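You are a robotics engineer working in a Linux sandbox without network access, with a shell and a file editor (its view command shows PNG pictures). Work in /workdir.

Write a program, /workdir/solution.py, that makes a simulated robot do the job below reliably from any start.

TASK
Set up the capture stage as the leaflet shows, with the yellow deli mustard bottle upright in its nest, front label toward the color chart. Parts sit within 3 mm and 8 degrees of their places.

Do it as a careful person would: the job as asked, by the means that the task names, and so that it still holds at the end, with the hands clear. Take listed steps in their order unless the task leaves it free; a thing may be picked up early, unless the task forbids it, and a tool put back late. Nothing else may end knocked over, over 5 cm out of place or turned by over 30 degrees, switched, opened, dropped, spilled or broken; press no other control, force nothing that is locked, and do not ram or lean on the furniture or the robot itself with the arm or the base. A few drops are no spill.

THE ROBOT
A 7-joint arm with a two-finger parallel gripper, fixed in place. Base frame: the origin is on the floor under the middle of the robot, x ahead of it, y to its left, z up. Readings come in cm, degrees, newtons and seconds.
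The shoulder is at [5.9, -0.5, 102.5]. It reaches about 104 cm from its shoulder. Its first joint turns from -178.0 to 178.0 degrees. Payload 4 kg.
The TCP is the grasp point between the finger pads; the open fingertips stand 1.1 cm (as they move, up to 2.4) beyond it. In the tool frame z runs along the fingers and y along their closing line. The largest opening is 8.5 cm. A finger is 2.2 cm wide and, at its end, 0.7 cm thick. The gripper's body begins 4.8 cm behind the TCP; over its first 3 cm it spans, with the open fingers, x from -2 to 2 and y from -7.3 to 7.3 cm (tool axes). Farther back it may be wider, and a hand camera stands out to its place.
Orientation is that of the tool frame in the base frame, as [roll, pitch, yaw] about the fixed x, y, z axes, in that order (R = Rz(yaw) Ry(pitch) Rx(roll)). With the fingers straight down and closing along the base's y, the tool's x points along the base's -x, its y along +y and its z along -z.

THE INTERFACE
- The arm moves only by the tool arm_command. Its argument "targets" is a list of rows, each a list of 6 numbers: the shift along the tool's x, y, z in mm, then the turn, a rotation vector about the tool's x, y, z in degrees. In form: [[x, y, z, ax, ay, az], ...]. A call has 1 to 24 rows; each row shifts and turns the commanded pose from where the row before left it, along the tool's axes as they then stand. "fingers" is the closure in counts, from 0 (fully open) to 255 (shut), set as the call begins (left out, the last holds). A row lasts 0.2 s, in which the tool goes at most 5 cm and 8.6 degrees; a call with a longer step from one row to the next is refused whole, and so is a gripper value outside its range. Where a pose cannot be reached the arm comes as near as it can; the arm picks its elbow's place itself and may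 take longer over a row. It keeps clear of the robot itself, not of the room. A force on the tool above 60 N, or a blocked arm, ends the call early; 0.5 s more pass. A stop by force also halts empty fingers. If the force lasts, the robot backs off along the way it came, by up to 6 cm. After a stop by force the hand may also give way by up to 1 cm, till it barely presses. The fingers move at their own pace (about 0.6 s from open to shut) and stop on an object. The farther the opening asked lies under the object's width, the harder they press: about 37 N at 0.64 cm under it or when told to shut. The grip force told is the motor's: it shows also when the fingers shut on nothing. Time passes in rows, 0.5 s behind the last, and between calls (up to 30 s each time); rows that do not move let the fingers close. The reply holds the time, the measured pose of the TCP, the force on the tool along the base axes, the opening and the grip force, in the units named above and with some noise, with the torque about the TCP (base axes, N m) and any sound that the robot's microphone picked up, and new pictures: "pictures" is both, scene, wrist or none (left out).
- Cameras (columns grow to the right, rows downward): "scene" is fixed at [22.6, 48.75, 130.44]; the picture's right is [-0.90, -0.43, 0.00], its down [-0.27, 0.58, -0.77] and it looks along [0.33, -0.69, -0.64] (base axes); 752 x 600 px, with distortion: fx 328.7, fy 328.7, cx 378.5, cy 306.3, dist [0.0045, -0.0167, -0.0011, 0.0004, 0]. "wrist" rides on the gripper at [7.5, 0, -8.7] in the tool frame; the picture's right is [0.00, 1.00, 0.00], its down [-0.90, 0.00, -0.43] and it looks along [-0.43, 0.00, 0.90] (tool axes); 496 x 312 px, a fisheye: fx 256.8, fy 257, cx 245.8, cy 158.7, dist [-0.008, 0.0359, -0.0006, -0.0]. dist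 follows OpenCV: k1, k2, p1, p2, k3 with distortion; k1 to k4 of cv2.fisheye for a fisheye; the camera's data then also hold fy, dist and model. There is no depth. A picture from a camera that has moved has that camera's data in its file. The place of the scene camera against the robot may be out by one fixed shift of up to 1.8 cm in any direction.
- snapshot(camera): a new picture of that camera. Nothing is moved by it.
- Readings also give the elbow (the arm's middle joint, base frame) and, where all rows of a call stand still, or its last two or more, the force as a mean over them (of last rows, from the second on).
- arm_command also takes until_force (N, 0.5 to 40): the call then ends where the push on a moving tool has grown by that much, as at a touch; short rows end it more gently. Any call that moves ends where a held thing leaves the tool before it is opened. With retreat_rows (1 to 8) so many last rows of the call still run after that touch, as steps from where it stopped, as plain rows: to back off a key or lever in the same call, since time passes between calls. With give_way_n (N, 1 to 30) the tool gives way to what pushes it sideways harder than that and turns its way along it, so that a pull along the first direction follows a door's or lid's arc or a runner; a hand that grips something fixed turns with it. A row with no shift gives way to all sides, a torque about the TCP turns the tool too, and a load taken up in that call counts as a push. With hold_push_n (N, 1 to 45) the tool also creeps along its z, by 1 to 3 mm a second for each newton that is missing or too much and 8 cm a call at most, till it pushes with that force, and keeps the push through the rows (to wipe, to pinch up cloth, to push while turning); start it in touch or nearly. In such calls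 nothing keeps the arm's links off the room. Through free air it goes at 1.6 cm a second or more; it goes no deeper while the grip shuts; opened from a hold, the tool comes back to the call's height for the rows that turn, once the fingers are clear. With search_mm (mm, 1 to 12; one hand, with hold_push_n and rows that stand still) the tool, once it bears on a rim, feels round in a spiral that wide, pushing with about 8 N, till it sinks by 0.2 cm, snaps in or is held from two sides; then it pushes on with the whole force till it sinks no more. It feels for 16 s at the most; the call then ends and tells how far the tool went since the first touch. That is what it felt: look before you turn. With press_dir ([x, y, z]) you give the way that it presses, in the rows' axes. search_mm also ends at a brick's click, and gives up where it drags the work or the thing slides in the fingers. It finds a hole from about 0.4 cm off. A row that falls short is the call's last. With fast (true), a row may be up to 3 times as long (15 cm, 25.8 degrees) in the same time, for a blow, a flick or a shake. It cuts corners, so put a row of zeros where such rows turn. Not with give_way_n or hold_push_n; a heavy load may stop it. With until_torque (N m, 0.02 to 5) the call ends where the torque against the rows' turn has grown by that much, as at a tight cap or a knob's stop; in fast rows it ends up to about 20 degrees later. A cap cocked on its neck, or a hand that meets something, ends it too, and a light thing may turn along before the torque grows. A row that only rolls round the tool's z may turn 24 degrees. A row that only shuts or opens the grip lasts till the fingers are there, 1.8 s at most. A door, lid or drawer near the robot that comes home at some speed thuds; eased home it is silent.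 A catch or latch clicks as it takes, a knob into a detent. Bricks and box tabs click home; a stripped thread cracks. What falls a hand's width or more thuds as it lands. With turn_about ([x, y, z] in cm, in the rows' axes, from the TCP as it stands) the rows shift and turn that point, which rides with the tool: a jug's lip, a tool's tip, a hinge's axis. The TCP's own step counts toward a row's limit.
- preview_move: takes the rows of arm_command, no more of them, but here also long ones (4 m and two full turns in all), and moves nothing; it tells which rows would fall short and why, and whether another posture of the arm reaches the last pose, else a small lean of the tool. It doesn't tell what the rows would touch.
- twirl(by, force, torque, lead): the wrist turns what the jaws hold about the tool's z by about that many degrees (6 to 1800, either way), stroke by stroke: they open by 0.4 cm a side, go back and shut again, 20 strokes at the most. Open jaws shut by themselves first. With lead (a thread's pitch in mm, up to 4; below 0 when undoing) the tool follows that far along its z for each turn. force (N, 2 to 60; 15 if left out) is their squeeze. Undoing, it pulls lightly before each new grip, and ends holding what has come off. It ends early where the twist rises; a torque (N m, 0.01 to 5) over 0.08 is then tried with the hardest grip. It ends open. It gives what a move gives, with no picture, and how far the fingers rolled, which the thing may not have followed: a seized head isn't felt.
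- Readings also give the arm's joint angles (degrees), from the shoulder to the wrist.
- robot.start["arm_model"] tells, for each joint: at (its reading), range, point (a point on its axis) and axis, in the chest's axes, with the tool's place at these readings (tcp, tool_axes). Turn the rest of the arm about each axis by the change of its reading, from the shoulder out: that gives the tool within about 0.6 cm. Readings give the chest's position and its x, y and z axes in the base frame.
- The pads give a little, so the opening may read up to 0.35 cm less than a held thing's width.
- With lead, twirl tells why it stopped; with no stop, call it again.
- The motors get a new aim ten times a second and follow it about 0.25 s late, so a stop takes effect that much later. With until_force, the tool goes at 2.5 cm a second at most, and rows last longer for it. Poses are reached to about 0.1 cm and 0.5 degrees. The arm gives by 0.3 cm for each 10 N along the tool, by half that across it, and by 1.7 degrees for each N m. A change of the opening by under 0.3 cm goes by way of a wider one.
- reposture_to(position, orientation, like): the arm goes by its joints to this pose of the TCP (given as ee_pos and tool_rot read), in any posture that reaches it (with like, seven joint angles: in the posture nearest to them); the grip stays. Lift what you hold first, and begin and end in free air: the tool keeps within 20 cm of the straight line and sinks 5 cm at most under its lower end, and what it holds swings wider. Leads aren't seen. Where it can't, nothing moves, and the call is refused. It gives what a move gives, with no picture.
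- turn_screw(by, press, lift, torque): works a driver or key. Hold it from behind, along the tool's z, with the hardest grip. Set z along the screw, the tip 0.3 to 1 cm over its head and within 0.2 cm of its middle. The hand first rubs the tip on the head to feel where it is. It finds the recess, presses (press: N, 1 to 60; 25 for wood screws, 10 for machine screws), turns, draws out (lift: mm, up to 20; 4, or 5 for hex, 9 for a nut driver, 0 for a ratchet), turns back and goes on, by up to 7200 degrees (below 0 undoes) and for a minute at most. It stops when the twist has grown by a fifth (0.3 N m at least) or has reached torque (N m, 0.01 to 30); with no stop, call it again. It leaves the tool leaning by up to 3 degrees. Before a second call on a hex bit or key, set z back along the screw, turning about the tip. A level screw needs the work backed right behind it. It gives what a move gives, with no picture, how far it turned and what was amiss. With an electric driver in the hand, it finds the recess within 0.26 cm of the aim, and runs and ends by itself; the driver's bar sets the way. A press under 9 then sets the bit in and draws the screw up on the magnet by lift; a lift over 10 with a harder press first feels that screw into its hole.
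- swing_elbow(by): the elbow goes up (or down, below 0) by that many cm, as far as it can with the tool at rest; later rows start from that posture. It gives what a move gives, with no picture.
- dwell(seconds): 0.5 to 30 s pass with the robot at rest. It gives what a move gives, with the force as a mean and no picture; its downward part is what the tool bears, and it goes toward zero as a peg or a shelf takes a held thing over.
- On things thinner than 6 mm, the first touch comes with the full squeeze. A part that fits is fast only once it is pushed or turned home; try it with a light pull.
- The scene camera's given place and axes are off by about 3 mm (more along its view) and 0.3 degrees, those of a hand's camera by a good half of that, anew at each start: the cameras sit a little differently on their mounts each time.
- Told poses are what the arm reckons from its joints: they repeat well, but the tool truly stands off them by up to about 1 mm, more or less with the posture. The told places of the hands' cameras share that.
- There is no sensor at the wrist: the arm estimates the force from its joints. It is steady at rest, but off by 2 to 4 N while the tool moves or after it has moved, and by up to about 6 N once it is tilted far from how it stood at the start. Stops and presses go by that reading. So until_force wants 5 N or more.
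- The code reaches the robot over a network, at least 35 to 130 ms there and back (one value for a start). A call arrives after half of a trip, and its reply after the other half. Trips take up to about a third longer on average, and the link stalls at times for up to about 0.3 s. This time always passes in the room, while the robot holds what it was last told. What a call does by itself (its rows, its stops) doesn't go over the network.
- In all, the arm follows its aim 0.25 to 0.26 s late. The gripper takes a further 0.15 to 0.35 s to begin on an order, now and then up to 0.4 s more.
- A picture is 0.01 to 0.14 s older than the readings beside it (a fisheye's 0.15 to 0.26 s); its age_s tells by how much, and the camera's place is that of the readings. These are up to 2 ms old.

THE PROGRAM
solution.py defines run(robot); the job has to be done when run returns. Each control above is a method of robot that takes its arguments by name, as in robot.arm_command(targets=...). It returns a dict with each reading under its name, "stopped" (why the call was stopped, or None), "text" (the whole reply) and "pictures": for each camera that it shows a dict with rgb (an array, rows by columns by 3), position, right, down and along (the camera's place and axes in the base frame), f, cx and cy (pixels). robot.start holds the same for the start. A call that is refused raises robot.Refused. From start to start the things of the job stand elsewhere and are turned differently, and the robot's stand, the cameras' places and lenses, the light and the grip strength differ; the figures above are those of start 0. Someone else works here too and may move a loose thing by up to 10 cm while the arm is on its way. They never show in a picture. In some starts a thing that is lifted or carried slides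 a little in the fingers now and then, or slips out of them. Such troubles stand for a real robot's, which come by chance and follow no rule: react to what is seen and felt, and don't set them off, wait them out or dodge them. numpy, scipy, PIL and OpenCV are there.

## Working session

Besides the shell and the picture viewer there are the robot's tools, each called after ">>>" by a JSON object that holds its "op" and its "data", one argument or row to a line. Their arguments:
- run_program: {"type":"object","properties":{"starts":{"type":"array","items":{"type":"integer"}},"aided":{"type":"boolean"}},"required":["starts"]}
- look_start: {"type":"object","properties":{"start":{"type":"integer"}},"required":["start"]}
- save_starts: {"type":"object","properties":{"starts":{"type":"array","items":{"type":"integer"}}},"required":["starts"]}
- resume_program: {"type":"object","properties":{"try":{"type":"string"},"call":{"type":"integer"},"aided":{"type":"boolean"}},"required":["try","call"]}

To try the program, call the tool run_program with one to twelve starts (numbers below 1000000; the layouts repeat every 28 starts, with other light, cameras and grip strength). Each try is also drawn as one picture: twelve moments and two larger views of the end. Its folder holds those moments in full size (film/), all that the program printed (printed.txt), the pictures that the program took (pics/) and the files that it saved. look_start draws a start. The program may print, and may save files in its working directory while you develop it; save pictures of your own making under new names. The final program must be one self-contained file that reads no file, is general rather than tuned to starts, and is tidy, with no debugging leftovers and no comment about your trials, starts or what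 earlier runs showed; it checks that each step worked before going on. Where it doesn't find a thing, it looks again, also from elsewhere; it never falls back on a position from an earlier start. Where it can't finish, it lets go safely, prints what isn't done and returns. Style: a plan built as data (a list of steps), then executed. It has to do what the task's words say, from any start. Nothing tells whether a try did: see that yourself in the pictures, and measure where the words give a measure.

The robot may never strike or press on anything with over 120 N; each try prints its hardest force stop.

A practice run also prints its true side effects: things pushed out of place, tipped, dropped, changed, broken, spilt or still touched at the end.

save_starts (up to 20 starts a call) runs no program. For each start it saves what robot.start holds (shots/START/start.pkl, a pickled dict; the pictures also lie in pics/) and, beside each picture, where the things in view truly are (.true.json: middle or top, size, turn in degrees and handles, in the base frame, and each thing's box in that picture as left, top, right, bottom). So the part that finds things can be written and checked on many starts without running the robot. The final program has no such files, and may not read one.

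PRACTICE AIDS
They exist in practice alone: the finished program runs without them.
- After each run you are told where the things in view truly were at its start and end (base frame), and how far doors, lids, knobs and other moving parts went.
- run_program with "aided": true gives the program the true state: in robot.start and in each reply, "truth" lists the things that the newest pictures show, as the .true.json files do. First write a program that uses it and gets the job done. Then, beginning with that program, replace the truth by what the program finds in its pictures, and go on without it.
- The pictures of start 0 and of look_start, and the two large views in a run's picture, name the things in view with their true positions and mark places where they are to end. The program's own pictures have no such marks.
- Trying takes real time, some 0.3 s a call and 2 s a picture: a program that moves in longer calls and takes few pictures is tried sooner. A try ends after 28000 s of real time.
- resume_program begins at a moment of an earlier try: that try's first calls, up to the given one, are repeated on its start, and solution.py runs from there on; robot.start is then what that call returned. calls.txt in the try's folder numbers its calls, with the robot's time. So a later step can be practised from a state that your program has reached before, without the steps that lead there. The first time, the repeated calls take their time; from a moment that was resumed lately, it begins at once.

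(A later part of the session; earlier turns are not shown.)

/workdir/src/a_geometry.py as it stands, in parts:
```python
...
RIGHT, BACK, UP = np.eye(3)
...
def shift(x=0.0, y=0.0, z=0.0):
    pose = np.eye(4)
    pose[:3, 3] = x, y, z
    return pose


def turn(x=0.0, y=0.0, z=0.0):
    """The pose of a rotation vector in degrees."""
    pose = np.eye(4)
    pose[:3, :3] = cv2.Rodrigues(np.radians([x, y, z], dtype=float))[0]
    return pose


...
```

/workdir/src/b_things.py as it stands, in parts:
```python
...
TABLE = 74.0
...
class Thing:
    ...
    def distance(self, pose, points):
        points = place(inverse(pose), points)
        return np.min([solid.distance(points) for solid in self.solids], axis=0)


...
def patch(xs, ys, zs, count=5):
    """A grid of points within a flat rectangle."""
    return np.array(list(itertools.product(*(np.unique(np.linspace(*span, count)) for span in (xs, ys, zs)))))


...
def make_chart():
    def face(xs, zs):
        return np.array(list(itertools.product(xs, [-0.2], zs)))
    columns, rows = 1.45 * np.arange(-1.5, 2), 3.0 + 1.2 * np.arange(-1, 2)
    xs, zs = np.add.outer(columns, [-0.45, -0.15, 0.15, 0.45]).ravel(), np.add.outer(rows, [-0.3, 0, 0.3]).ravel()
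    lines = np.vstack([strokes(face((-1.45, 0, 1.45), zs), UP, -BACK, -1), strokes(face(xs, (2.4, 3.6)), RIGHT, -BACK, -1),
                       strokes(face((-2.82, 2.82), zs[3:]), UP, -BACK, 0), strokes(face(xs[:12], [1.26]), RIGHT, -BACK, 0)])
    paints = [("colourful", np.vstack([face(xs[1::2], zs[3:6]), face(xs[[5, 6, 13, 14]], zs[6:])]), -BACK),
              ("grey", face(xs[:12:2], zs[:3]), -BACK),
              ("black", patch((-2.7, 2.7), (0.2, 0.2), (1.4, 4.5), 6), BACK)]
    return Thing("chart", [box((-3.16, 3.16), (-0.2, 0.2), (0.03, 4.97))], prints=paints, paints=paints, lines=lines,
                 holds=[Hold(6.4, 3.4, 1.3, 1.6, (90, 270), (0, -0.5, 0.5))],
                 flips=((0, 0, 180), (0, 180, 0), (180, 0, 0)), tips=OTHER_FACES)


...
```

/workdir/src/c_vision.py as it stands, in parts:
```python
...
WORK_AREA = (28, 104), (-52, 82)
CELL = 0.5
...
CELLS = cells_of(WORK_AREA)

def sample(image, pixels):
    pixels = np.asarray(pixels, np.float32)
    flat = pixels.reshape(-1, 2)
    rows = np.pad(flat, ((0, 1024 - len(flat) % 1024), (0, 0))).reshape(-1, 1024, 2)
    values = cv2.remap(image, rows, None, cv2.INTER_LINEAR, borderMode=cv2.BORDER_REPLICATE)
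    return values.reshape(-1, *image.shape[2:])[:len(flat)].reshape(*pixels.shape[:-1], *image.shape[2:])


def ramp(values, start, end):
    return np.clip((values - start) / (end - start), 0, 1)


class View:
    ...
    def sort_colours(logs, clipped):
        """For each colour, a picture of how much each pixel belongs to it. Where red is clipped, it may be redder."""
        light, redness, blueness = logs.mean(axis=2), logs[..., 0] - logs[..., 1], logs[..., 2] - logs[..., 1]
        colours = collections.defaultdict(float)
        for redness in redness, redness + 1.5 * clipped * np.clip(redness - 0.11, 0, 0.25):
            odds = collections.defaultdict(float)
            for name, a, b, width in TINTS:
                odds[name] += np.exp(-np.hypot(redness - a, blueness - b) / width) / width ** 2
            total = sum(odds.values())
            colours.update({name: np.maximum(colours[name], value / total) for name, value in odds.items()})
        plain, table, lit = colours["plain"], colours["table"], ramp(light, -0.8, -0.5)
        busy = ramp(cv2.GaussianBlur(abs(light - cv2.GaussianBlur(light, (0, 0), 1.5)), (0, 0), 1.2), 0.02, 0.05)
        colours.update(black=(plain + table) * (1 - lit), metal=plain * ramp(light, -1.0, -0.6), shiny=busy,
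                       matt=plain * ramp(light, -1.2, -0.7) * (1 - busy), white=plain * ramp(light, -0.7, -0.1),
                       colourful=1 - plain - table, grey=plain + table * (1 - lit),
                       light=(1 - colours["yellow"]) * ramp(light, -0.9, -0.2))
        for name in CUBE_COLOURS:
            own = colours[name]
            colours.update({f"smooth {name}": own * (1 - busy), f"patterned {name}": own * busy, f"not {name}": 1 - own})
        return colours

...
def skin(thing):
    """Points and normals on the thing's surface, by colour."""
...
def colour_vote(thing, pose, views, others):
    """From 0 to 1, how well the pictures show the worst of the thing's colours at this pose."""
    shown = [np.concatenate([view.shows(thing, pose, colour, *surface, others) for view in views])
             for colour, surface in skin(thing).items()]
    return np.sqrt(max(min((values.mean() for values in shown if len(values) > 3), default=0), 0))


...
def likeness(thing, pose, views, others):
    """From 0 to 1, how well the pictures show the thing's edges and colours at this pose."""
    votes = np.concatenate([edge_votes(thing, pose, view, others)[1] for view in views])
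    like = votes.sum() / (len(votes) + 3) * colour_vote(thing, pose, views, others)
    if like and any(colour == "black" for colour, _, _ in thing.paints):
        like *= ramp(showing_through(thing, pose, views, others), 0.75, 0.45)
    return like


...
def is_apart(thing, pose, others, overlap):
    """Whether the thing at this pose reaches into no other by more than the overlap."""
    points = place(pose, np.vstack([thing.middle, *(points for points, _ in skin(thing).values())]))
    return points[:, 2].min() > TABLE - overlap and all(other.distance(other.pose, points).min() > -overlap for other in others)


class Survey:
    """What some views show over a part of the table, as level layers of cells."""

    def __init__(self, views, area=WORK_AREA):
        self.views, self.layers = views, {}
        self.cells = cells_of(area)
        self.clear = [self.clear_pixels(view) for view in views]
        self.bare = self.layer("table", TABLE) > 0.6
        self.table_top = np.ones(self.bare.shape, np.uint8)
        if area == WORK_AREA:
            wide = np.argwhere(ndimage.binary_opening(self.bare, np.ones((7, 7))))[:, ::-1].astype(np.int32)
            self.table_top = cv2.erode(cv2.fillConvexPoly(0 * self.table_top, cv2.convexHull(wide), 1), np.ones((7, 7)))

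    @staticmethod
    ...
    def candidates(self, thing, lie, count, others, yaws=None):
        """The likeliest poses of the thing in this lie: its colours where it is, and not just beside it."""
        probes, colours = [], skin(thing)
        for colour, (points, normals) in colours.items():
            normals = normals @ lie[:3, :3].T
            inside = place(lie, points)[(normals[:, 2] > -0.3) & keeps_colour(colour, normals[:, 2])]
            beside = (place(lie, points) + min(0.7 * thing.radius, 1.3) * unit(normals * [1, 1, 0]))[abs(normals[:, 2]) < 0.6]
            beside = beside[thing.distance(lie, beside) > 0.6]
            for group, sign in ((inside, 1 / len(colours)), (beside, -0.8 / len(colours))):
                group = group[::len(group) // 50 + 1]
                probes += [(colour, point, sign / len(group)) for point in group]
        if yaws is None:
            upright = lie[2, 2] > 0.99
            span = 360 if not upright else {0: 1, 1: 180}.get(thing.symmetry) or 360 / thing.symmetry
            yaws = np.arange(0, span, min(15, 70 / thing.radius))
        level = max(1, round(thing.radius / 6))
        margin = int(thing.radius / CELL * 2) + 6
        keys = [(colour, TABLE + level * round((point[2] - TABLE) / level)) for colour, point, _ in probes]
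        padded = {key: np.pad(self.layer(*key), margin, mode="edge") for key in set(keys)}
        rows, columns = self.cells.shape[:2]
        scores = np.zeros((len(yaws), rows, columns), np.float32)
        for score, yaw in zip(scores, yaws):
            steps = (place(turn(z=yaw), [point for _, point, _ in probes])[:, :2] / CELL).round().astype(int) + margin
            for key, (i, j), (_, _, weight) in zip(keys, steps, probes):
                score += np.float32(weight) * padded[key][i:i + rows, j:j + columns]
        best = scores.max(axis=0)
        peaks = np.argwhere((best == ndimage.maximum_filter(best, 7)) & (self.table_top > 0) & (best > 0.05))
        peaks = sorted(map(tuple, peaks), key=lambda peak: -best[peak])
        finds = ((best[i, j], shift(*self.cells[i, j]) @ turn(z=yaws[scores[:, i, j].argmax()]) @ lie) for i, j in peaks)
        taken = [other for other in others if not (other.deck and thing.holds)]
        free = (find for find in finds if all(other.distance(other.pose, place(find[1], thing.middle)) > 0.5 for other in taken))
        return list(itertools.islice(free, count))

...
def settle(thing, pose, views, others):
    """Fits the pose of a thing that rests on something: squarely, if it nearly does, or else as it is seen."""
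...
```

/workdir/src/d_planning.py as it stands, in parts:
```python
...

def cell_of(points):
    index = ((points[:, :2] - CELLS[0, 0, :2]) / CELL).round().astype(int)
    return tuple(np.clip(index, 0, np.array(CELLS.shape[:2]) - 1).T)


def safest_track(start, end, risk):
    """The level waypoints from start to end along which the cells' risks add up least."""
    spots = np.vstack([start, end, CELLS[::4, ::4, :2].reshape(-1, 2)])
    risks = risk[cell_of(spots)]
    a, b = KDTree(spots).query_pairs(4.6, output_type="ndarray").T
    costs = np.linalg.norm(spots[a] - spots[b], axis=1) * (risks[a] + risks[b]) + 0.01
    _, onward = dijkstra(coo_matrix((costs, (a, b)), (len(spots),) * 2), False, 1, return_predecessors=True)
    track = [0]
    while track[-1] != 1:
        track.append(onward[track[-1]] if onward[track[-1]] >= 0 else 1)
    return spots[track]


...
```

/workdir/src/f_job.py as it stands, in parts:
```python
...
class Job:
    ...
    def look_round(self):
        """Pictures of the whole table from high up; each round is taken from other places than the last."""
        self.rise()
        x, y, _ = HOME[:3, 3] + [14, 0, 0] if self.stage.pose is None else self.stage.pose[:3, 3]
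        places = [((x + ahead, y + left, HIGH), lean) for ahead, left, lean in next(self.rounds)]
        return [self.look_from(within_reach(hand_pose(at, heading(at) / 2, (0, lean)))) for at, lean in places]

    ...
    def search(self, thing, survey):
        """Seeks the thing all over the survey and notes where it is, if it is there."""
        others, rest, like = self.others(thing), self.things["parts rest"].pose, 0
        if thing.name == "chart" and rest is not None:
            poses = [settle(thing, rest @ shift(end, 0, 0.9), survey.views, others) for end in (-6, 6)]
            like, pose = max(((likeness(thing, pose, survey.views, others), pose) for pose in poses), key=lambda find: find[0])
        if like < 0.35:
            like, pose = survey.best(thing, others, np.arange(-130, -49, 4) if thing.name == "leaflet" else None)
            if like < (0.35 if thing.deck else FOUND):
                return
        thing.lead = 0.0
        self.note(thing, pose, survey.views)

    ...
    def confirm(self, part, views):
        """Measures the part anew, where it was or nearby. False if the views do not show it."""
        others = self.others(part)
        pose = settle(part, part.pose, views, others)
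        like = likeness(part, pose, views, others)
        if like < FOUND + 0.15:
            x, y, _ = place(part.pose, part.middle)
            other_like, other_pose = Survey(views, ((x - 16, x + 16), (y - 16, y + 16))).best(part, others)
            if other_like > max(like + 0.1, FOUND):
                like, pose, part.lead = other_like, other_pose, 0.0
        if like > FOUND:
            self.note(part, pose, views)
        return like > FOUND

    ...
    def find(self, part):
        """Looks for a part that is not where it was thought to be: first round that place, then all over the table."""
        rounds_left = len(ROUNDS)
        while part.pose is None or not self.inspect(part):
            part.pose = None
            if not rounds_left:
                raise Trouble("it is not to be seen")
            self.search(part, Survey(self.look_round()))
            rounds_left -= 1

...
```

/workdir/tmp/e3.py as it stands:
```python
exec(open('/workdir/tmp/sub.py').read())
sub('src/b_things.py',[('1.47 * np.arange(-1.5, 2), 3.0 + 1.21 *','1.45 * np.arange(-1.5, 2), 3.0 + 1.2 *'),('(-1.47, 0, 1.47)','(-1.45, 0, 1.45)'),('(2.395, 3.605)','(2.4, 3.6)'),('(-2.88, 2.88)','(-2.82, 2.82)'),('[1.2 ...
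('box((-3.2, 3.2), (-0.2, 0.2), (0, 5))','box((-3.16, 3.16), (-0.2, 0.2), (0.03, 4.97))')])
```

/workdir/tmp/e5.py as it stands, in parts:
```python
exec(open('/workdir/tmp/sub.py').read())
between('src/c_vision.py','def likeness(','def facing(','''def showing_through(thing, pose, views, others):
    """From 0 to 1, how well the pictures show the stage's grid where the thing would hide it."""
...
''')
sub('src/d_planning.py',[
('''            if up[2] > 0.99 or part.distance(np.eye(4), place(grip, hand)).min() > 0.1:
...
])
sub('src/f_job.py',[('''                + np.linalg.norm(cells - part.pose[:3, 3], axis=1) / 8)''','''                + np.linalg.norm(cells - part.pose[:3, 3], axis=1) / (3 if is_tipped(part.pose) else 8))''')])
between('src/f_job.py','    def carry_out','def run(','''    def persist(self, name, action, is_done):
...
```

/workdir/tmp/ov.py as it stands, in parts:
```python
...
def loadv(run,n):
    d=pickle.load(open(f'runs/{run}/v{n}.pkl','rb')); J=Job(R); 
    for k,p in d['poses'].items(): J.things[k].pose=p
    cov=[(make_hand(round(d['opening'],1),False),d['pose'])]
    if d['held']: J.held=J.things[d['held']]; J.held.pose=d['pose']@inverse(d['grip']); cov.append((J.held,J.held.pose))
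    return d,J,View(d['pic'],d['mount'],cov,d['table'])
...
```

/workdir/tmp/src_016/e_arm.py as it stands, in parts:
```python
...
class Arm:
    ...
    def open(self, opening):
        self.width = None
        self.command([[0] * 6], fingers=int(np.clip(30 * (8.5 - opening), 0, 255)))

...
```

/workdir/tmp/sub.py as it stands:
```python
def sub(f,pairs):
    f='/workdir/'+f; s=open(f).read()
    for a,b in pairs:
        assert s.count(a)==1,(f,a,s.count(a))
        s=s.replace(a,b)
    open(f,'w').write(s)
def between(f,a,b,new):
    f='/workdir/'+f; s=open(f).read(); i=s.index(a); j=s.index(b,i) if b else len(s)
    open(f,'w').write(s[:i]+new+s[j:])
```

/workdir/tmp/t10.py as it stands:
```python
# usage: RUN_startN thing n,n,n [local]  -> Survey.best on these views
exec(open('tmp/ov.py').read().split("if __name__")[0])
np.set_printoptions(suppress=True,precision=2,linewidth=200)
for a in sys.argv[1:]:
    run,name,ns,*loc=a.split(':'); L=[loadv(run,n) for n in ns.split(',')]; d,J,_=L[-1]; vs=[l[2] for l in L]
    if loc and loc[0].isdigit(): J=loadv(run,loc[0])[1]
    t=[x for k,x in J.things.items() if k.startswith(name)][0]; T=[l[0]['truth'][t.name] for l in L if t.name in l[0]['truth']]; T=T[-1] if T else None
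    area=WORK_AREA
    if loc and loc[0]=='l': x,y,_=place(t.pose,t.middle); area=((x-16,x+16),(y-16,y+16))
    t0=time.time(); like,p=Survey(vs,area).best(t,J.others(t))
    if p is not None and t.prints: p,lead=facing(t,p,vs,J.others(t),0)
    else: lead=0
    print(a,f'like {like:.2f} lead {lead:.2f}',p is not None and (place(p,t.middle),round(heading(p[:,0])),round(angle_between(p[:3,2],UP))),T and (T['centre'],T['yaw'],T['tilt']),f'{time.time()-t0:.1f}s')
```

```bash
cd /workdir && cat > tmp/e6.py <<'EOF'
exec(open('/workdir/tmp/sub.py').read())
sub('src/b_things.py',[('(0.03, 4.97))]','(0.03, 4.97), colour="ink")]'),('("black", patch((-2.7, 2.7), (0.2, 0.2), (1.4, 4.5), 6), BACK)','("blank", patch((-2.6, 2.6), (0.2, 0.2), (1.3, 4.4), 6), BACK)')])
sub('src/c_vision.py',[('grey=plain + table * (1 - lit),','''grey=plain + table * (1 - lit),
                       ink=1 - (table + colours["wood"]) * lit, blank=(1 - lit) * (1 - busy),'''),
('any(colour == "black" for colour, _, _ in thing.paints)','"blank" in skin(thing)'),
('''    return points[:, 2].min() > TABLE - overlap and all(other.distance(other.pose, points).min() > -overlap for other in others)
''','''    depths = [other.distance(other.pose, np.r_[points, points + 0.6 * UP]).min() for other in others]
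    return min([points[:, 2].min() - TABLE, *depths]) > -overlap
'''),
('''        probes, colours = [], skin(thing)
        for colour, (points, normals) in colours.items():''','''        probes = []
        for colour, (points, normals) in skin(thing).items():'''),
('((inside, 1 / len(colours)), (beside, -0.8 / len(colours)))','(inside, 1), (beside, -0.8)'),
('''            span = 360 if not upright else {0: 1, 1: 180}.get(thing.symmetry) or 360 / thing.symmetry
''','''            span = 360 if thing.paints or not upright else {0: 1, 1: 180}.get(thing.symmetry) or 360 / thing.symmetry
'''),
('''        best = scores.max(axis=0)
''','''        best = scores.max(axis=0) / len({colour for colour, _, _ in probes})
'''),
])
sub('src/f_job.py',[('''            poses = [settle(thing, rest @ shift(end, 0, 0.9), survey.views, others) for end in (-6, 6)]
''','''            slots = [rest @ shift(end, 0, 0.9) @ turn(z=angle) for end in (-6, 6) for angle in (0, 180)]
            poses = [settle(thing, slot, survey.views, others) for slot in slots]
''')])
EOF
python3 tmp/e6.py; python3 tmp/t10.py 016_start5:chart:60:l 016_start5:chart:61,62,63:l 016_start5:chart:64,65,66:l  016_start7:chart:91:l 016_start7:chart:92:l 016_start2:chart:56,57,58:l 016_start2:chart:55:l 016_start2:chart:1,2,3,4,5,6:9 016_start5:chart:1,2,3,4,5,6:9 016_start7:chart:1,2,3,4,5,6:13; python3 tmp/ov.py 016_start7 91:chart 91 38:orange 38; cp tmp/a.png tmp/b.png; python3 tmp/ov.py 016_start5 64 65 66 5
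```

```text
016_start5:chart:60:l like 0.34 lead 0.40 (array([69.67, -1.43, 75.1 ]), -90, 90) ([68.0, -1.0, 77.4], -90.0, 0) 2.0s
016_start5:chart:61,62,63:l like 0.24 lead 0.07 (array([68.37,  1.01, 75.1 ]), -98, 90) ([68.0, -1.0, 77.4], -90.0, 0) 6.0s
016_start5:chart:64,65,66:l like 0.73 lead 0.79 (array([68.02, -0.98, 77.4 ]), -91, 0) ([68.0, -1.0, 77.4], -90.0, 0) 2.0s
016_start7:chart:91:l like 0.71 lead 0.75 (array([ 74.35, -15.15,  77.4 ]), -83, 0) ([74.4, -15.5, 77.4], -83.0, 0) 0.2s
016_start7:chart:92:l like 0.54 lead 0.63 (array([ 74.32, -15.23,  77.4 ]), -89, 0) ([74.4, -15.5, 77.4], -83.0, 0) 1.6s
016_start2:chart:56,57,58:l like 0.43 lead 0.01 (array([36.52, 13.31, 74.2 ]), 90, 90) ([53.9, 10.8, 76.4], -91.0, 109) 5.8s
016_start2:chart:55:l like 0.54 lead 0.59 (array([65.12,  4.63, 78.56]), 33, 90) ([53.9, 10.8, 76.4], -91.0, 109) 2.3s
016_start2:chart:1,2,3,4,5,6:9 like 0.29 lead 0.53 (array([61.82, -7.16, 75.1 ]), -82, 90) ([61.0, -6.6, 77.4], -82.0, 0) 11.0s
016_start5:chart:1,2,3,4,5,6:9 like 0.61 lead 0.00 (array([60.38, 36.75, 76.9 ]), -87, 0) ([68.0, -1.0, 77.4], -90.0, 0) 12.2s
016_start7:chart:1,2,3,4,5,6:13 like 0.40 lead 0.67 (array([ 75.26, -16.25,  74.51]), -82, 81) ([74.4, -15.5, 77.4], -83.0, 0) 9.7s
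numpy/_core/fromnumeric.py:3860: RuntimeWarning: Mean of empty slice.
  return _methods._mean(a, axis=axis, dtype=dtype,
numpy/_core/_methods.py:144: RuntimeWarning: invalid value encountered in divide
  ret = ret.dtype.type(ret / rcount)
```

View /workdir/tmp/b.png

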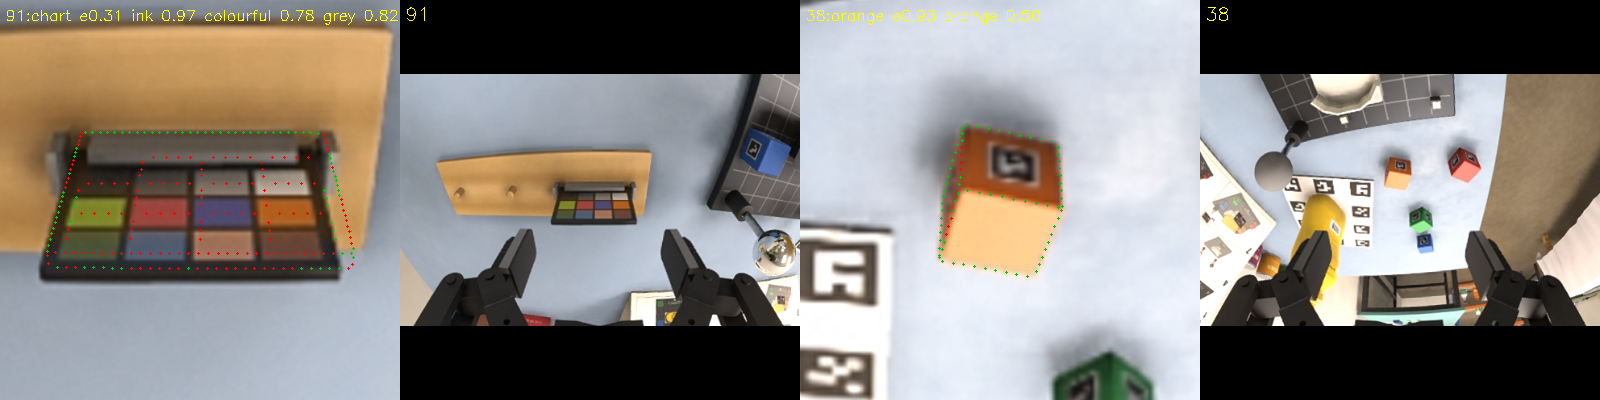

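```bash
cd /workdir && cat > tmp/e7.py <<'EOF'
exec(open('/workdir/tmp/sub.py').read())
sub('src/c_vision.py',[('1.5 * clipped * np.clip(redness - 0.11, 0, 0.25)','clipped * 0.3 * ramp(redness, 0.11, 0.21)'),
('''             for colour, surface in skin(thing).items()]
    return np.sqrt''','''             for colour, surface in skin(thing).items() if colour != "ink"]
    return np.sqrt'''),
('''    """What some views show over a part of the table, as level layers of cells."""

    def __init__(self, views, area=WORK_AREA):
''','''    """What some views show over the table, or over an area of a table surveyed before, as level layers of cells."""

    def __init__(self, views, table=None, area=WORK_AREA):
'''),
('''        self.table_top = np.ones(self.bare.shape, np.uint8)
        if area == WORK_AREA:
            wide = np.argwhere(ndimage.binary_opening(self.bare, np.ones((7, 7))))[:, ::-1].astype(np.int32)
            self.table_top = cv2.erode(cv2.fillConvexPoly(0 * self.table_top, cv2.convexHull(wide), 1), np.ones((7, 7)))
''','''        if table:
            self.table_top = table.table_top[cell_of(self.cells.reshape(-1, 3))].reshape(self.bare.shape)
        else:
            wide = np.argwhere(ndimage.binary_opening(self.bare, np.ones((7, 7))))[:, ::-1].astype(np.int32)
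            top = cv2.fillConvexPoly(np.zeros(self.bare.shape, np.uint8), cv2.convexHull(wide), 1)
            self.table_top = cv2.erode(top, np.ones((5, 5)))
'''),
('''def sample(''','''def cell_of(points):
    index = ((points[:, :2] - CELLS[0, 0, :2]) / CELL).round().astype(int)
    return tuple(np.clip(index, 0, np.array(CELLS.shape[:2]) - 1).T)


def sample('''),
])
between('src/d_planning.py','def cell_of','def safest_track','')
sub('src/f_job.py',[('Survey(views, ((x - 16','Survey(views, self.table, ((x - 16'),('Survey(self.look_round()))','Survey(self.look_round(), self.table))')])
sub('tmp/t10.py',[("Survey(vs,area)","Survey(vs,Survey([loadv(run,n)[2] for n in range(1,7)]),area)")])
EOF
python3 tmp/e7.py;  python3 tmp/t10.py 016_start7:orange:1,2,3,4,5,6:13 016_start7:orange:39:l 016_start2:chart:56,57,58:l 016_start2:chart:55:l 016_start5:chart:1,2,3,4,5,6:9; ./build.sh dev
```

```text
016_start7:orange:1,2,3,4,5,6:13 like 0.64 lead 0.22 (array([63.34, 24.81, 75.47]), -114, 0) ([63.4, 24.7, 75.5], 155.0, 0) 4.6s
016_start7:orange:39:l like 0.75 lead 0.34 (array([63.26, 24.77, 75.5 ]), -25, 0) ([63.4, 24.7, 75.5], 155.0, 0) 0.4s
016_start2:chart:56,57,58:l like 0.23 lead 0.13 (array([52.48, 10.45, 75.6 ]), -91, 90) ([53.9, 10.8, 76.4], -91.0, 109) 5.4s
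016_start2:chart:55:l like 0.54 lead 0.59 (array([65.12,  4.63, 78.56]), 33, 90) ([53.9, 10.8, 76.4], -91.0, 109) 1.7s
016_start5:chart:1,2,3,4,5,6:9 like 0.32 lead 0.07 (array([67.72, -0.81, 75.1 ]), 66, 90) ([68.0, -1.0, 77.4], -90.0, 0) 8.2s
```

>>> {"op": "run_program", "data": {
  "starts": [2,7,8,13,16,25],
  "aided": true
}}

```text
start 2: the program ran to its end; ended at 1302 s after 548 calls; force stops 0; side effects: none; picture: runs/017_start2/film.png
truly, at the start (base frame, cm): capture stage middle [60.2, 10.9, 75.6], turned -91.0 degrees; riser block middle [50.6, -30.6, 76.0], turned 50.0 degrees; bottle nest middle [49.9, -8.9, 75.5], turned -89.0 degrees; deli mustard bottle middle [68.9, 32.4, 83.7], turned 60.0 degrees; red marker cube middle [43.2, 20.3, 75.5], turned -95.0 degrees; green marker cube middle [51.6, 35.7, 75.5], turned -161.0 degrees; blue marker cube middle [46.4, 7.1, 75.5], turned -155.0 degrees; orange marker cube middle [48.8, 29.5, 75.5], turned -161.0 degrees; matt reference ball middle [45.3, 1.3, 78.9], turned 164.0 degrees; mirror reference ball middle [72.7, -8.4, 78.9], turned 7.0 degrees; color chart middle [61.0, -6.6, 77.4], turned -82.0 degrees; plywood parts rest middle [61.9, -12.5, 75.0], turned -82.0 degrees
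truly, at the end (base frame, cm): capture stage middle [59.4, 31.7, 75.6], turned -89.0 degrees; riser block middle [55.4, 11.2, 76.6], turned 91.0 degrees; bottle nest middle [49.9, -8.9, 75.5], turned -89.0 degrees; deli mustard bottle middle [69.4, 46.0, 83.7], turned 52.0 degrees; red marker cube middle [43.2, 20.3, 75.5], turned -95.0 degrees; green marker cube middle [51.8, 43.1, 75.5], turned -179.0 degrees; blue marker cube middle [46.4, 7.1, 75.5], turned -155.0 degrees; orange marker cube middle [47.3, 32.3, 75.5], turned -112.0 degrees; matt reference ball middle [45.3, 1.3, 78.9], turned 164.0 degrees; mirror reference ball middle [72.7, -8.4, 78.9], turned 7.0 degrees; color chart middle [60.2, 16.8, 77.4], turned -89.0 degrees; plywood parts rest middle [60.4, 10.7, 75.0], turned -89.0 degrees
riser: it does not go into its place
riser: it is not to be seen
riser: it is not to be seen
riser: it is not to be seen
riser: it is not to be seen
riser: it is not to be seen
riser: it is not to be seen
riser: it is not to be seen
riser: it is not to be seen
riser: it is not to be seen
riser: it is not to be seen
riser: it is not to be seen
riser: giving up
Not done: riser, nest, matt ball, mirror ball, orange cube, blue cube, green cube, red cube, bottle, chart.

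start 7: the program ran to its end; ended at 546 s after 319 calls; force stops 0; side effects: none; picture: runs/017_start7/film.png
truly, at the start (base frame, cm): capture stage middle [65.4, 7.1, 75.6], turned -90.0 degrees; riser block middle [58.4, -26.0, 76.0], turned 155.0 degrees; bottle nest middle [63.8, -13.9, 75.5], turned -108.0 degrees; deli mustard bottle middle [77.5, 31.7, 83.7], turned 96.0 degrees; red marker cube middle [54.3, 24.5, 75.5], turned 145.0 degrees; green marker cube middle [61.3, 36.3, 75.5], turned 31.0 degrees; blue marker cube middle [61.2, 45.5, 75.5], turned -173.0 degrees; orange marker cube middle [63.4, 24.7, 75.5], turned 155.0 degrees; matt reference ball middle [77.9, -23.0, 79.8], turned -33.0 degrees; mirror reference ball middle [55.4, -9.7, 78.9], turned -71.0 degrees; color chart middle [74.4, -15.5, 77.4], turned -83.0 degrees
truly, at the end (base frame, cm): capture stage middle [65.4, 7.1, 75.6], turned -90.0 degrees; riser block middle [64.9, 7.0, 77.4], turned 180.0 degrees; bottle nest middle [64.9, 7.0, 79.9], turned -90.0 degrees; deli mustard bottle middle [65.0, 7.0, 89.3], turned -89.0 degrees; red marker cube middle [57.6, 14.9, 76.9], turned 179.0 degrees; green marker cube middle [57.5, -0.7, 76.9], turned 0.0 degrees; blue marker cube middle [67.4, -0.8, 76.9], turned 180.0 degrees; matt reference ball middle [73.5, 14.8, 80.3], turned -5.0 degrees; mirror reference ball middle [73.4, -0.8, 80.3], turned -64.0 degrees; color chart middle [57.7, 7.1, 77.9], turned -91.0 degrees; plywood parts rest middle [75.1, -21.4, 75.0], turned -84.0 degrees
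mirror ball: it slipped out of the grip
The stage is set up.

start 8: the program ran to its end; ended at 582 s after 348 calls; force stops 0; side effects: none; picture: runs/017_start8/film.png
truly, at the start (base frame, cm): capture stage middle [55.4, 18.5, 75.6], turned -2.0 degrees; riser block middle [54.6, -17.8, 76.0], turned -92.0 degrees; bottle nest middle [53.2, -1.4, 75.5], turned 17.0 degrees; deli mustard bottle middle [64.2, 41.9, 83.7], turned -64.0 degrees; red marker cube middle [51.5, 39.7, 75.5], turned 40.0 degrees; green marker cube middle [47.6, 34.0, 75.5], turned -108.0 degrees; blue marker cube middle [51.5, 64.4, 75.5], turned -155.0 degrees; orange marker cube middle [52.3, 47.9, 75.5], turned 20.0 degrees; matt reference ball middle [63.2, -23.4, 78.9], turned -149.0 degrees; mirror reference ball middle [73.7, -4.2, 75.9], turned 91.0 degrees; color chart middle [66.4, 0.1, 77.4], turned -89.0 degrees; small marker board middle [64.2, 41.9, 74.2], turned -89.0 degrees
truly, at the end (base frame, cm): capture stage middle [55.4, 18.5, 75.6], turned -2.0 degrees; riser block middle [55.4, 18.0, 77.4], turned -92.0 degrees; bottle nest middle [55.4, 18.0, 79.9], turned -2.0 degrees; deli mustard bottle middle [55.4, 18.1, 89.3], turned -1.0 degrees; red marker cube middle [47.3, 10.9, 76.9], turned -2.0 degrees; green marker cube middle [63.0, 10.5, 76.9], turned 179.0 degrees; blue marker cube middle [63.2, 20.2, 76.9], turned 178.0 degrees; orange marker cube middle [47.7, 20.7, 76.9], turned -2.0 degrees; matt reference ball middle [47.8, 26.7, 80.3], turned -90.0 degrees; mirror reference ball middle [63.4, 26.2, 80.3], turned 145.0 degrees; color chart middle [55.2, 10.7, 77.9], turned -2.0 degrees; capture stage leaflet middle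 [89.1, 25.1, 87.3], turned -97.0 degrees; small marker board middle [64.2, 41.9, 74.2], turned -89.0 degrees; plywood parts rest middle [66.4, -5.9, 75.0], turned -89.0 degrees
mirror ball: it sits in the fingers so that it cannot be put there
The stage is set up.

start 13: the program ran to its end; ended at 1496 s after 744 calls; force stops 0; side effects: none; picture: runs/017_start13/film.png
truly, at the start (base frame, cm): capture stage middle [59.9, 9.5, 75.6], turned 14.0 degrees; riser block middle [51.3, -23.1, 76.0], turned 131.0 degrees; bottle nest middle [48.1, -12.2, 75.5], turned -29.0 degrees; deli mustard bottle middle [67.3, 34.3, 83.7], turned -65.0 degrees; red marker cube middle [45.9, 30.1, 75.5], turned 160.0 degrees; green marker cube middle [51.8, 27.3, 75.5], turned -137.0 degrees; blue marker cube middle [43.7, 0.6, 75.5], turned 70.0 degrees; orange marker cube middle [76.9, 37.4, 75.5], turned -90.0 degrees; matt reference ball middle [69.6, -8.1, 78.9], turned -29.0 degrees; mirror reference ball middle [78.7, -22.3, 78.9], turned -64.0 degrees; color chart middle [63.0, -11.0, 77.4], turned -90.0 degrees; plywood parts rest middle [63.0, -17.0, 75.0], turned -90.0 degrees
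truly, at the end (base frame, cm): capture stage middle [59.9, 9.5, 75.6], turned 14.0 degrees; riser block middle [60.0, 9.0, 77.4], turned -166.0 degrees; bottle nest middle [60.0, 9.0, 79.9], turned 14.0 degrees; deli mustard bottle middle [59.9, 9.0, 89.3], turned 15.0 degrees; red marker cube middle [54.1, 0.1, 76.9], turned 103.0 degrees; green marker cube middle [69.3, 3.8, 76.9], turned -167.0 degrees; blue marker cube middle [67.0, 13.2, 76.9], turned 103.0 degrees; orange marker cube middle [51.9, 9.6, 76.9], turned -76.0 degrees; matt reference ball middle [50.4, 15.4, 80.3], turned 0.0 degrees; mirror reference ball middle [65.6, 19.1, 80.3], turned -144.0 degrees; color chart middle [63.0, -11.0, 77.4], turned -90.0 degrees; plywood parts rest middle [63.0, -17.0, 75.0], turned -90.0 degrees; gelatin box middle [99.0, -25.0, 78.2], turned -90.0 degrees
mirror ball: it slipped out of the grip
orange cube: there is no way to grip it and bring it to its place
orange cube: it sits in the fingers so that it cannot be put there
chart: it is not to be seen
chart: it is not to be seen
chart: it is not to be seen
chart: it is not to be seen
chart: it is not to be seen
chart: it is not to be seen
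chart: it is not to be seen
chart: it is not to be seen
chart: it is not to be seen
chart: it is not to be seen
chart: it is not to be seen
chart: it is not to be seen
chart: giving up
Not done: chart.

start 16: the program ran to its end; ended at 880 s after 497 calls; force stops 0; side effects: none; picture: runs/017_start16/film.png
truly, at the start (base frame, cm): capture stage middle [57.1, 17.9, 75.6], turned -92.0 degrees; riser block middle [65.7, 3.4, 76.0], turned 89.0 degrees; bottle nest middle [43.4, -1.9, 75.5], turned -53.0 degrees; deli mustard bottle middle [58.9, 37.2, 83.7], turned 77.0 degrees; red marker cube middle [45.0, 36.4, 75.5], turned -164.0 degrees; green marker cube middle [43.3, 42.9, 75.5], turned -52.0 degrees; blue marker cube middle [40.5, 9.9, 75.5], turned 44.0 degrees; orange marker cube middle [46.0, 65.6, 75.5], turned -66.0 degrees; matt reference ball middle [56.8, -23.3, 78.9], turned 41.0 degrees; mirror reference ball middle [46.0, -16.1, 78.9], turned -128.0 degrees; color chart middle [58.0, -1.0, 77.4], turned -90.0 degrees; plywood parts rest middle [58.0, -7.0, 75.0], turned -90.0 degrees
truly, at the end (base frame, cm): capture stage middle [57.1, 17.9, 75.6], turned -92.0 degrees; riser block middle [56.6, 17.9, 77.4], turned 88.0 degrees; bottle nest middle [56.6, 17.9, 79.9], turned -91.0 degrees; deli mustard bottle middle [56.5, 17.9, 89.3], turned -92.0 degrees; red marker cube middle [49.6, 26.0, 76.9], turned 178.0 degrees; green marker cube middle [49.1, 10.4, 76.9], turned -91.0 degrees; blue marker cube middle [58.8, 10.0, 76.9], turned -1.0 degrees; orange marker cube middle [59.3, 25.6, 76.9], turned -92.0 degrees; matt reference ball middle [65.3, 25.4, 80.3], turned 84.0 degrees; mirror reference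 ball middle [64.9, 9.8, 80.3], turned -100.0 degrees; color chart middle [49.3, 18.1, 77.9], turned -92.0 degrees; plywood parts rest middle [58.0, -7.0, 75.0], turned -90.0 degrees; capture stage leaflet middle [86.9, 16.7, 87.3], turned -74.0 degrees
blue cube: it does not go into its place
bottle: it slipped out of the grip
chart: it is not to be seen
The stage is set up.

start 25: the program ran to its end; ended at 1331 s after 668 calls; force stops 0; side effects: none; picture: runs/017_start25/film.png
truly, at the start (base frame, cm): capture stage middle [61.9, 7.9, 75.6], turned -95.0 degrees; riser block middle [45.6, -29.8, 76.0], turned 121.0 degrees; bottle nest middle [45.2, -11.7, 75.5], turned -90.0 degrees; deli mustard bottle middle [58.1, 33.7, 83.7], turned -78.0 degrees; red marker cube middle [47.0, 1.8, 75.5], turned 50.0 degrees; green marker cube middle [72.8, 25.0, 75.5], turned 69.0 degrees; blue marker cube middle [49.4, 41.2, 75.5], turned 131.0 degrees; orange marker cube middle [56.1, 53.0, 75.5], turned 155.0 degrees; matt reference ball middle [81.7, -21.2, 78.9], turned -49.0 degrees; mirror reference ball middle [54.7, -9.1, 75.5], turned 87.0 degrees; color chart middle [63.0, -11.0, 77.4], turned -90.0 degrees; plywood parts rest middle [63.0, -17.0, 75.0], turned -90.0 degrees
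truly, at the end (base frame, cm): capture stage middle [61.9, 7.9, 75.6], turned -95.0 degrees; riser block middle [61.4, 8.0, 77.4], turned 174.0 degrees; bottle nest middle [61.4, 8.0, 79.9], turned -96.0 degrees; deli mustard bottle middle [61.5, 8.1, 89.3], turned 84.0 degrees; red marker cube middle [54.8, 16.4, 76.9], turned -5.0 degrees; green marker cube middle [53.4, 0.9, 76.9], turned 85.0 degrees; blue marker cube middle [63.1, 0.0, 76.9], turned -95.0 degrees; orange marker cube middle [64.5, 15.5, 76.9], turned 85.0 degrees; matt reference ball middle [70.6, 14.9, 80.3], turned -11.0 degrees; mirror reference ball middle [69.1, -0.6, 80.3], turned 153.0 degrees; color chart middle [63.2, -10.9, 77.4], turned -91.0 degrees; small marker board middle [58.1, 33.7, 74.2], turned -103.0 degrees
riser: it slipped out of the grip
orange cube: it sits in the fingers so that it cannot be put there
chart: it is not to be seen
chart: it is not to be seen
chart: it is not to be seen
chart: it is not to be seen
chart: it is not to be seen
chart: it is not to be seen
chart: it is not to be seen
chart: it is not to be seen
chart: it is not to be seen
chart: it is not to be seen
chart: it is not to be seen
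chart: it is not to be seen
chart: giving up
Not done: chart.
```

```bash
cd /workdir; python3 tmp/sum.py 017 | cut -c1-900; head -62 runs/017_start2/log.txt | cut -c1-200
```

```text
017_start2 [548 1302s c353] END | 4:straighten; 16:NOTFOUND chart; 29:NOTFOUND chart; 48:slid riser [ 1.3  0.1 -0.6]; 55:blocked riser 0.69; 60:blocked riser 0.67; 65:blocked riser 0.68; 70:blocked riser 0.68; 75:blocked riser 0.66; 80:blocked riser 0.7; 85:blocked riser 0.66; 90:blocked riser 0.7; 97:blocked riser 0.68; 102:blocked riser 0.7; 109:blocked riser 0.69; 114:blocked riser 0.7; 119:blocked riser 0.68; 124:blocked riser 0.68; 125:riser Trouble('it does not go into its place'); 156:NOSIT riser; 160:NOSIT riser; 163:NOSIT riser; 165:NOSIT riser; 172:lost riser; 184:moved riser 4; 192:lost riser; 195:straighten; 207:NOTFOUND riser; 207:riser Trouble('it is not to be seen'); 226:lost riser; 229:straighten; 241:NOTFOUND riser; 260:lost riser; 263:straighten; 275:NOTFOUND riser; 294:lost riser; 297:straighten; 309:NOTFOUND riser; 328:lost riser; 331:straighten; 343:NOTFOUND riser; 3
017_start7 [319 546s c48] END | 4:straighten; 104:mirror ball Trouble('it slipped out of the grip'); 226:slid red cube [0.1 0.  0.4]; 231:blocked red cube 1.37; 240:aside bottle
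017_start8 [348 582s c59] END | 22:straighten; 89:aside mirror ball; 89:cost mirror ball 16.1; 102:mirror ball Trouble('it sits in the fingers so that it cannot be put the; 111:aside mirror ball; 111:cost mirror ball 16.5; 132:aside mirror ball; 200:aside blue cube; 329:blocked chart 1.11
017_start13 [744 1496s c272] END | 15:NOTFOUND chart; 28:NOTFOUND chart; 47:slid riser [ 0.  -0.   0.3]; 70:slid nest [-0.   0.   0.4]; 73:blocked nest 0.76; 75:slid nest [-0.   0.   0.6]; 121:mirror ball Trouble('it slipped out of the grip'); 135:aside mirror ball; 191:mirror ball Trouble('there is no way to grip it and bring it to its plac; 193:aside orange cube; 193:cost orange cube 39.4; 231:slid orange cube [ 0.1  0.  -0.3]; 231:orange cube Trouble('it sits in the fingers so that it cannot be put the; 237:blocked orange cube 0.85; 268:straighten; 374:NOTFOUND chart; 394:lost chart; 394:bottle Trouble('it is not to be seen'); 405:NOTFOUND chart; 425:lost chart; 436:NOTFOUND chart; 456:lost chart; 467:NOTFOUND chart; 487:lost chart; 498:NOTFOUND chart; 511:moved chart 5; 518:lost chart; 529:NOTFOUND chart; 542:moved chart 5; 548:lost chart; 559:NOTFOUND chart; 579:lost chart; 590:NOTF
017_start16 [497 880s c91] END | 15:NOTFOUND chart; 28:NOTFOUND chart; 107:lost mirror ball; 120:lost mirror ball; 133:lost mirror ball; 163:cost orange cube 19.5; 205:blocked blue cube 0.8; 210:blocked blue cube 0.78; 215:blocked blue cube 0.99; 220:blocked blue cube 1.28; 225:blocked blue cube 0.71; 230:blocked blue cube 0.72; 235:blocked blue cube 0.78; 240:blocked blue cube 0.95; 247:blocked blue cube 1.35; 252:blocked blue cube 1.36; 257:blocked blue cube 1.34; 262:blocked blue cube 1.32; 267:blocked blue cube 1.38; 272:blocked blue cube 1.37; 273:blue cube Trouble('it does not go into its place');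 368:bottle Trouble('it slipped out of the grip'); 371:blocked bottle 17.05; 416:NOTFOUND chart; 429:NOTFOUND chart; 429:bottle Trouble('it is not to be seen'); 440:NOTFOUND chart; 442:straighten; 465:moved chart 4
017_start25 [668 1331s c261] END | 4:straighten; 16:NOTFOUND chart; 29:NOTFOUND chart; 46:riser Trouble('it slipped out of the grip'); 128:aside mirror ball; 150:aside mirror ball; 209:orange cube Trouble('it sits in the fingers so that it cannot be put the; 233:slid orange cube [-0.1 -0.   0.3]; 236:blocked orange cube 1.22; 241:blocked orange cube 1.25; 246:blocked orange cube 1.26; 251:blocked orange cube 1.31; 256:blocked orange cube 1.26; 261:blocked orange cube 1.24; 291:blocked blue cube 0.72; 389:NOTFOUND chart; 402:NOTFOUND chart; 402:bottle Trouble('it is not to be seen'); 413:NOTFOUND chart; 426:NOTFOUND chart; 437:NOTFOUND chart; 450:NOTFOUND chart; 461:NOTFOUND chart; 474:NOTFOUND chart; 485:NOTFOUND chart; 498:NOTFOUND chart; 509:NOTFOUND chart; 522:NOTFOUND chart; 533:NOTFOUND chart; 546:NOTFOUND chart; 557:NOTFOUND chart; 570:NOTFOUND chart; 582:NOTFOUND chart; 595:NOTFOU
[2 10s c0] straighten [19.2, -2.1, -4.3, 111.1, 8.7, 44.0, -18.5]
[4 14s c0] straighten [19.6, -2.1, -4.0, 111.1, 8.8, 43.9, -18.3]
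[5 15s c0] look 1 [ 46.    14.05 107.  ] J [ 20  -2  -4 111   9  44 -18] op 8.51
[5 15s c0] search stage True [60.07 10.92 74.  ] like 0.92 lead 0.64 err [-0.13  0.02 -0.05] yaw 0.0 tilt 0.0/0
[8 20s c0] look 2 [ 44.08  42.91 106.94] J [ 50  22  -9  81  21  58 -43] op 8.51
[10 23s c0] look 3 [ 54.01  30.88 106.99] J [ 43  13   2 102  36  31 -52] op 8.51
[12 27s c1] look 4 [ 53.93  -9.06 107.02] J [ 12   0  27 118 -19  22  26] op 8.51
[14 30s c1] look 5 [ 44.1  -21.09 107.05] J [  0   1  37 107 -13  50  30] op 8.51
[16 33s c1] look 6 [ 44.    10.94 107.09] J [ 20  -5   0 112   8  48 -17] op 8.51
[16 33s c1] search stage True [60.07 10.9  74.  ] like 0.84 lead 0.67 err [-0.13  0.   -0.05] yaw 0.1 tilt 0.0/0
[16 33s c2] search leaflet True [82.14 13.39 74.  ] like 0.78 lead 0.00 
[16 33s c2] search marker board True [69.02 40.44 74.  ] like 0.69 lead 0.00 
[16 33s c3] search parts rest True [ 61.76 -12.43  74.  ] like 0.79 lead 0.00 err [-0.14  0.07 -0.55] yaw 0.1 tilt 0.0/0
[16 33s c3] search bottle True [68.85 32.36 74.4 ] like 0.84 lead 0.21 err [-0.05 -0.04 -0.  ] yaw -1.2 tilt 0.0/0
[16 33s c9] search chart False False
[16 33s c10] search red cube True [43.05 20.72 73.84] like 0.86 lead 0.52 err [-0.07  0.18 -0.18] yaw -0.1 tilt 9.5/0
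[16 33s c10] search green cube True [51.57 35.66 74.  ] like 0.86 lead 0.46 err [-0.03 -0.04 -0.  ] yaw -0.9 tilt 0.0/0
[16 33s c12] search blue cube True [46.39  7.16 74.  ] like 0.73 lead 0.70 err [-0.01  0.06 -0.  ] yaw -0.4 tilt 0.0/0
[16 33s c12] search orange cube True [48.77 29.43 74.  ] like 0.75 lead 0.42 err [-0.03 -0.07 -0.  ] yaw -1.8 tilt 0.0/0
[16 33s c12] search nest True [49.87 -8.82 74.  ] like 0.85 lead 0.00 err [-0.03  0.08  0.05] yaw -0.4 tilt 0.0/0
[16 33s c14] search riser True [ 50.54 -30.5   74.  ] like 0.74 lead 0.00 err [-0.06  0.1   0.1 ] yaw -0.2 tilt 0.0/0
[16 33s c14] search matt ball True [45.29  1.29 74.  ] like 0.76 lead 0.00 err [-0.01 -0.01  0.02] yaw 0.0 tilt 0.0/0
[16 33s c15] search mirror ball True [72.54 -8.4  74.  ] like 0.72 lead 0.00 err [-0.16 -0.    0.02] yaw 0.0 tilt 0.0/0
[19 52s c15] look 7 [ 46.04  -7.12 106.99] J [  1   3  13 101  -3  61   9] op 8.51
[21 55s c15] look 8 [ 57.99 -23.18 107.01] J [-14  14  20  97 -27  39  37] op 8.51
[23 59s c15] look 9 [ 57.95  10.91 107.07] J [ 24   8  11 104   6  34 -13] op 8.51
[25 63s c15] look 10 [ 57.99  46.97 107.1 ] J [ 53  33   7  66  16  50 -35] op 8.51
[27 65s c15] look 11 [ 46.04  56.83 107.06] J [ 60  44   2  40  10  79 -34] op 8.51
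[29 68s c15] look 12 [ 46.05  28.94 106.95] J [ 41  15   3  86   5  65 -24] op 8.51
[29 68s c16] search stage True [60.07 10.91 74.  ] like 0.83 lead 0.64 err [-0.13  0.01 -0.05] yaw 0.1 tilt 0.0/0
[29 68s c30] search chart False False
[31 88s c31] look 13 [56.07 10.11 97.03] J [ -6  34 -25  78   9  71  87] op 8.51
[34 95s c31] look 14 [56.09 10.16 97.03] J [ 28  32  23  79  -8  71 -90] op 8.51
[34 95s c34] mount [ 0.09  0.24 -0.03] [ 0.24 -0.04 -0.05] stage [60.03 10.87 74.  ] -90.9092464703158
[34 95s c35] MOVE riser True cost 0.1 w 4.6 roll -95 spin -130->-91 lean [-0. -0.]->[-0.  0.] [ 50.51 -30.54  74.  ] -> [59.53 10.87 75.4 ]
[38 106s c35] look 15 [ 50.53 -30.49  81.81] J [-17  47  30  85 -26  55 -75] op 6.19
[38 106s c35] confirm riser True [ 50.55 -30.54  74.  ] like 0.75 lead 0.00 err [-0.05  0.06  0.1 ] yaw 0.6 tilt 0.0/0
[40 109s c35]   feel True [-0.07  0.04 -0.01] [0.27 0.17 0.21] F [1.0, -1.0, 0.6]
[41 110s c35]   feel True [0.07 0.02 0.07] [-0.22  0.05  0.21] F [0.9, -0.9, -0.6]
[43 113s c35]   closed 4.61 30.2
[45 115s c35] look 16 [ 50.59 -30.54  79.02] J [-18  49  28  86 -28  51 -74] op 4.61
[45 115s c35]   grip True votes 0.85/308 in tool [-0.09  0.04  0.88] err [ 0.02  0.16 -0.06] yaw 0.3 tilt 0.6/0
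[45 115s c35]   way 24 top 81.0 swing 39 strain 0.0 roll -95->-103
[48 122s c35] look 17 [59.44 10.97 80.45] J [ 24  47  22  84 -20  52 -87] op 4.61
[48 122s c36]   grip True votes 0.85/339 in tool [1.25 0.1  0.31] err [-0.18  0.12 -0.06] yaw -0.1 tilt 19.4/19
[48 122s c36]   stage [60.04 10.78 74.  ] -91.03
[50 125s c36] look 18 [59.51 12.39 80.03] J [  7  47   9  87 -33  51 -70] op 4.61
[50 125s c36]   grip True votes 0.90/325 in tool [1.25 0.11 0.29] err [-0.11  0.21 -0.05] yaw 0.5 tilt 1.0/2
[50 125s c36]   stage [59.88 10.86 74.  ] -91.17
[52 127s c36] look 19 [59.41 12.33 80.32] J [  6  47   7  88 -35  50 -68] op 4.61
[52 127s c36]   grip True votes 0.88/329 in tool [1.23 0.1  0.29] err [-0.11  0.18  0.01] yaw 0.0 tilt 0.6/1
[52 127s c36]   stage [59.84 11.07 74.  ] -90.34
[54 129s c36]   feel True [0.03 0.02 0.07] [ 0.05  0.19 -0.07] F [1.6, -0.4, -1.8]
[55 132s c36] STOP stopped in row 9: the force on the tool changed by as much as was asked; the commanded pose now lies on the row's line, as far along as the tool got [59.46 12.08 78.74] [-0.3, -0.9,
[55 132s c36]   feel False [ 0.02 -0.05  0.69] [-0.35  0.01  0.36] F [-0.3, -0.9, 0.7]
[57 134s c36] look 20 [59.42 12.14 80.36] J [  6  47   8  87 -34  51 -68] op 4.61
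[57 134s c36]   grip True votes 0.87/321 in tool [1.26 0.1  0.28] err [-0.09  0.16 -0.05] yaw 0.6 tilt 0.2/1
[57 134s c36]   stage [59.81 11.06 74.  ] -89.77
[59 136s c36]   feel True [-0.05 -0.04 -0.04] [ 0.    0.26 -0.06] F [-0.5, -0.8, -0.8]
[60 138s c36] STOP stopped in row 8: the force on the tool changed by as much as was asked; the commanded pose now lies on the row's line, as far along as the tool got [59.45 12.12 78.73] [-0.6, 0.1, 
[60 138s c36]   feel False [ 0.05 -0.02  0.67] [-0.09  0.17 -0.09] F [-0.6, 0.1, 1.1]
[62 140s c36] look 21 [59.37 12.16 80.4 ] J [  6  47   8  87 -34  51 -67] op 4.61
```

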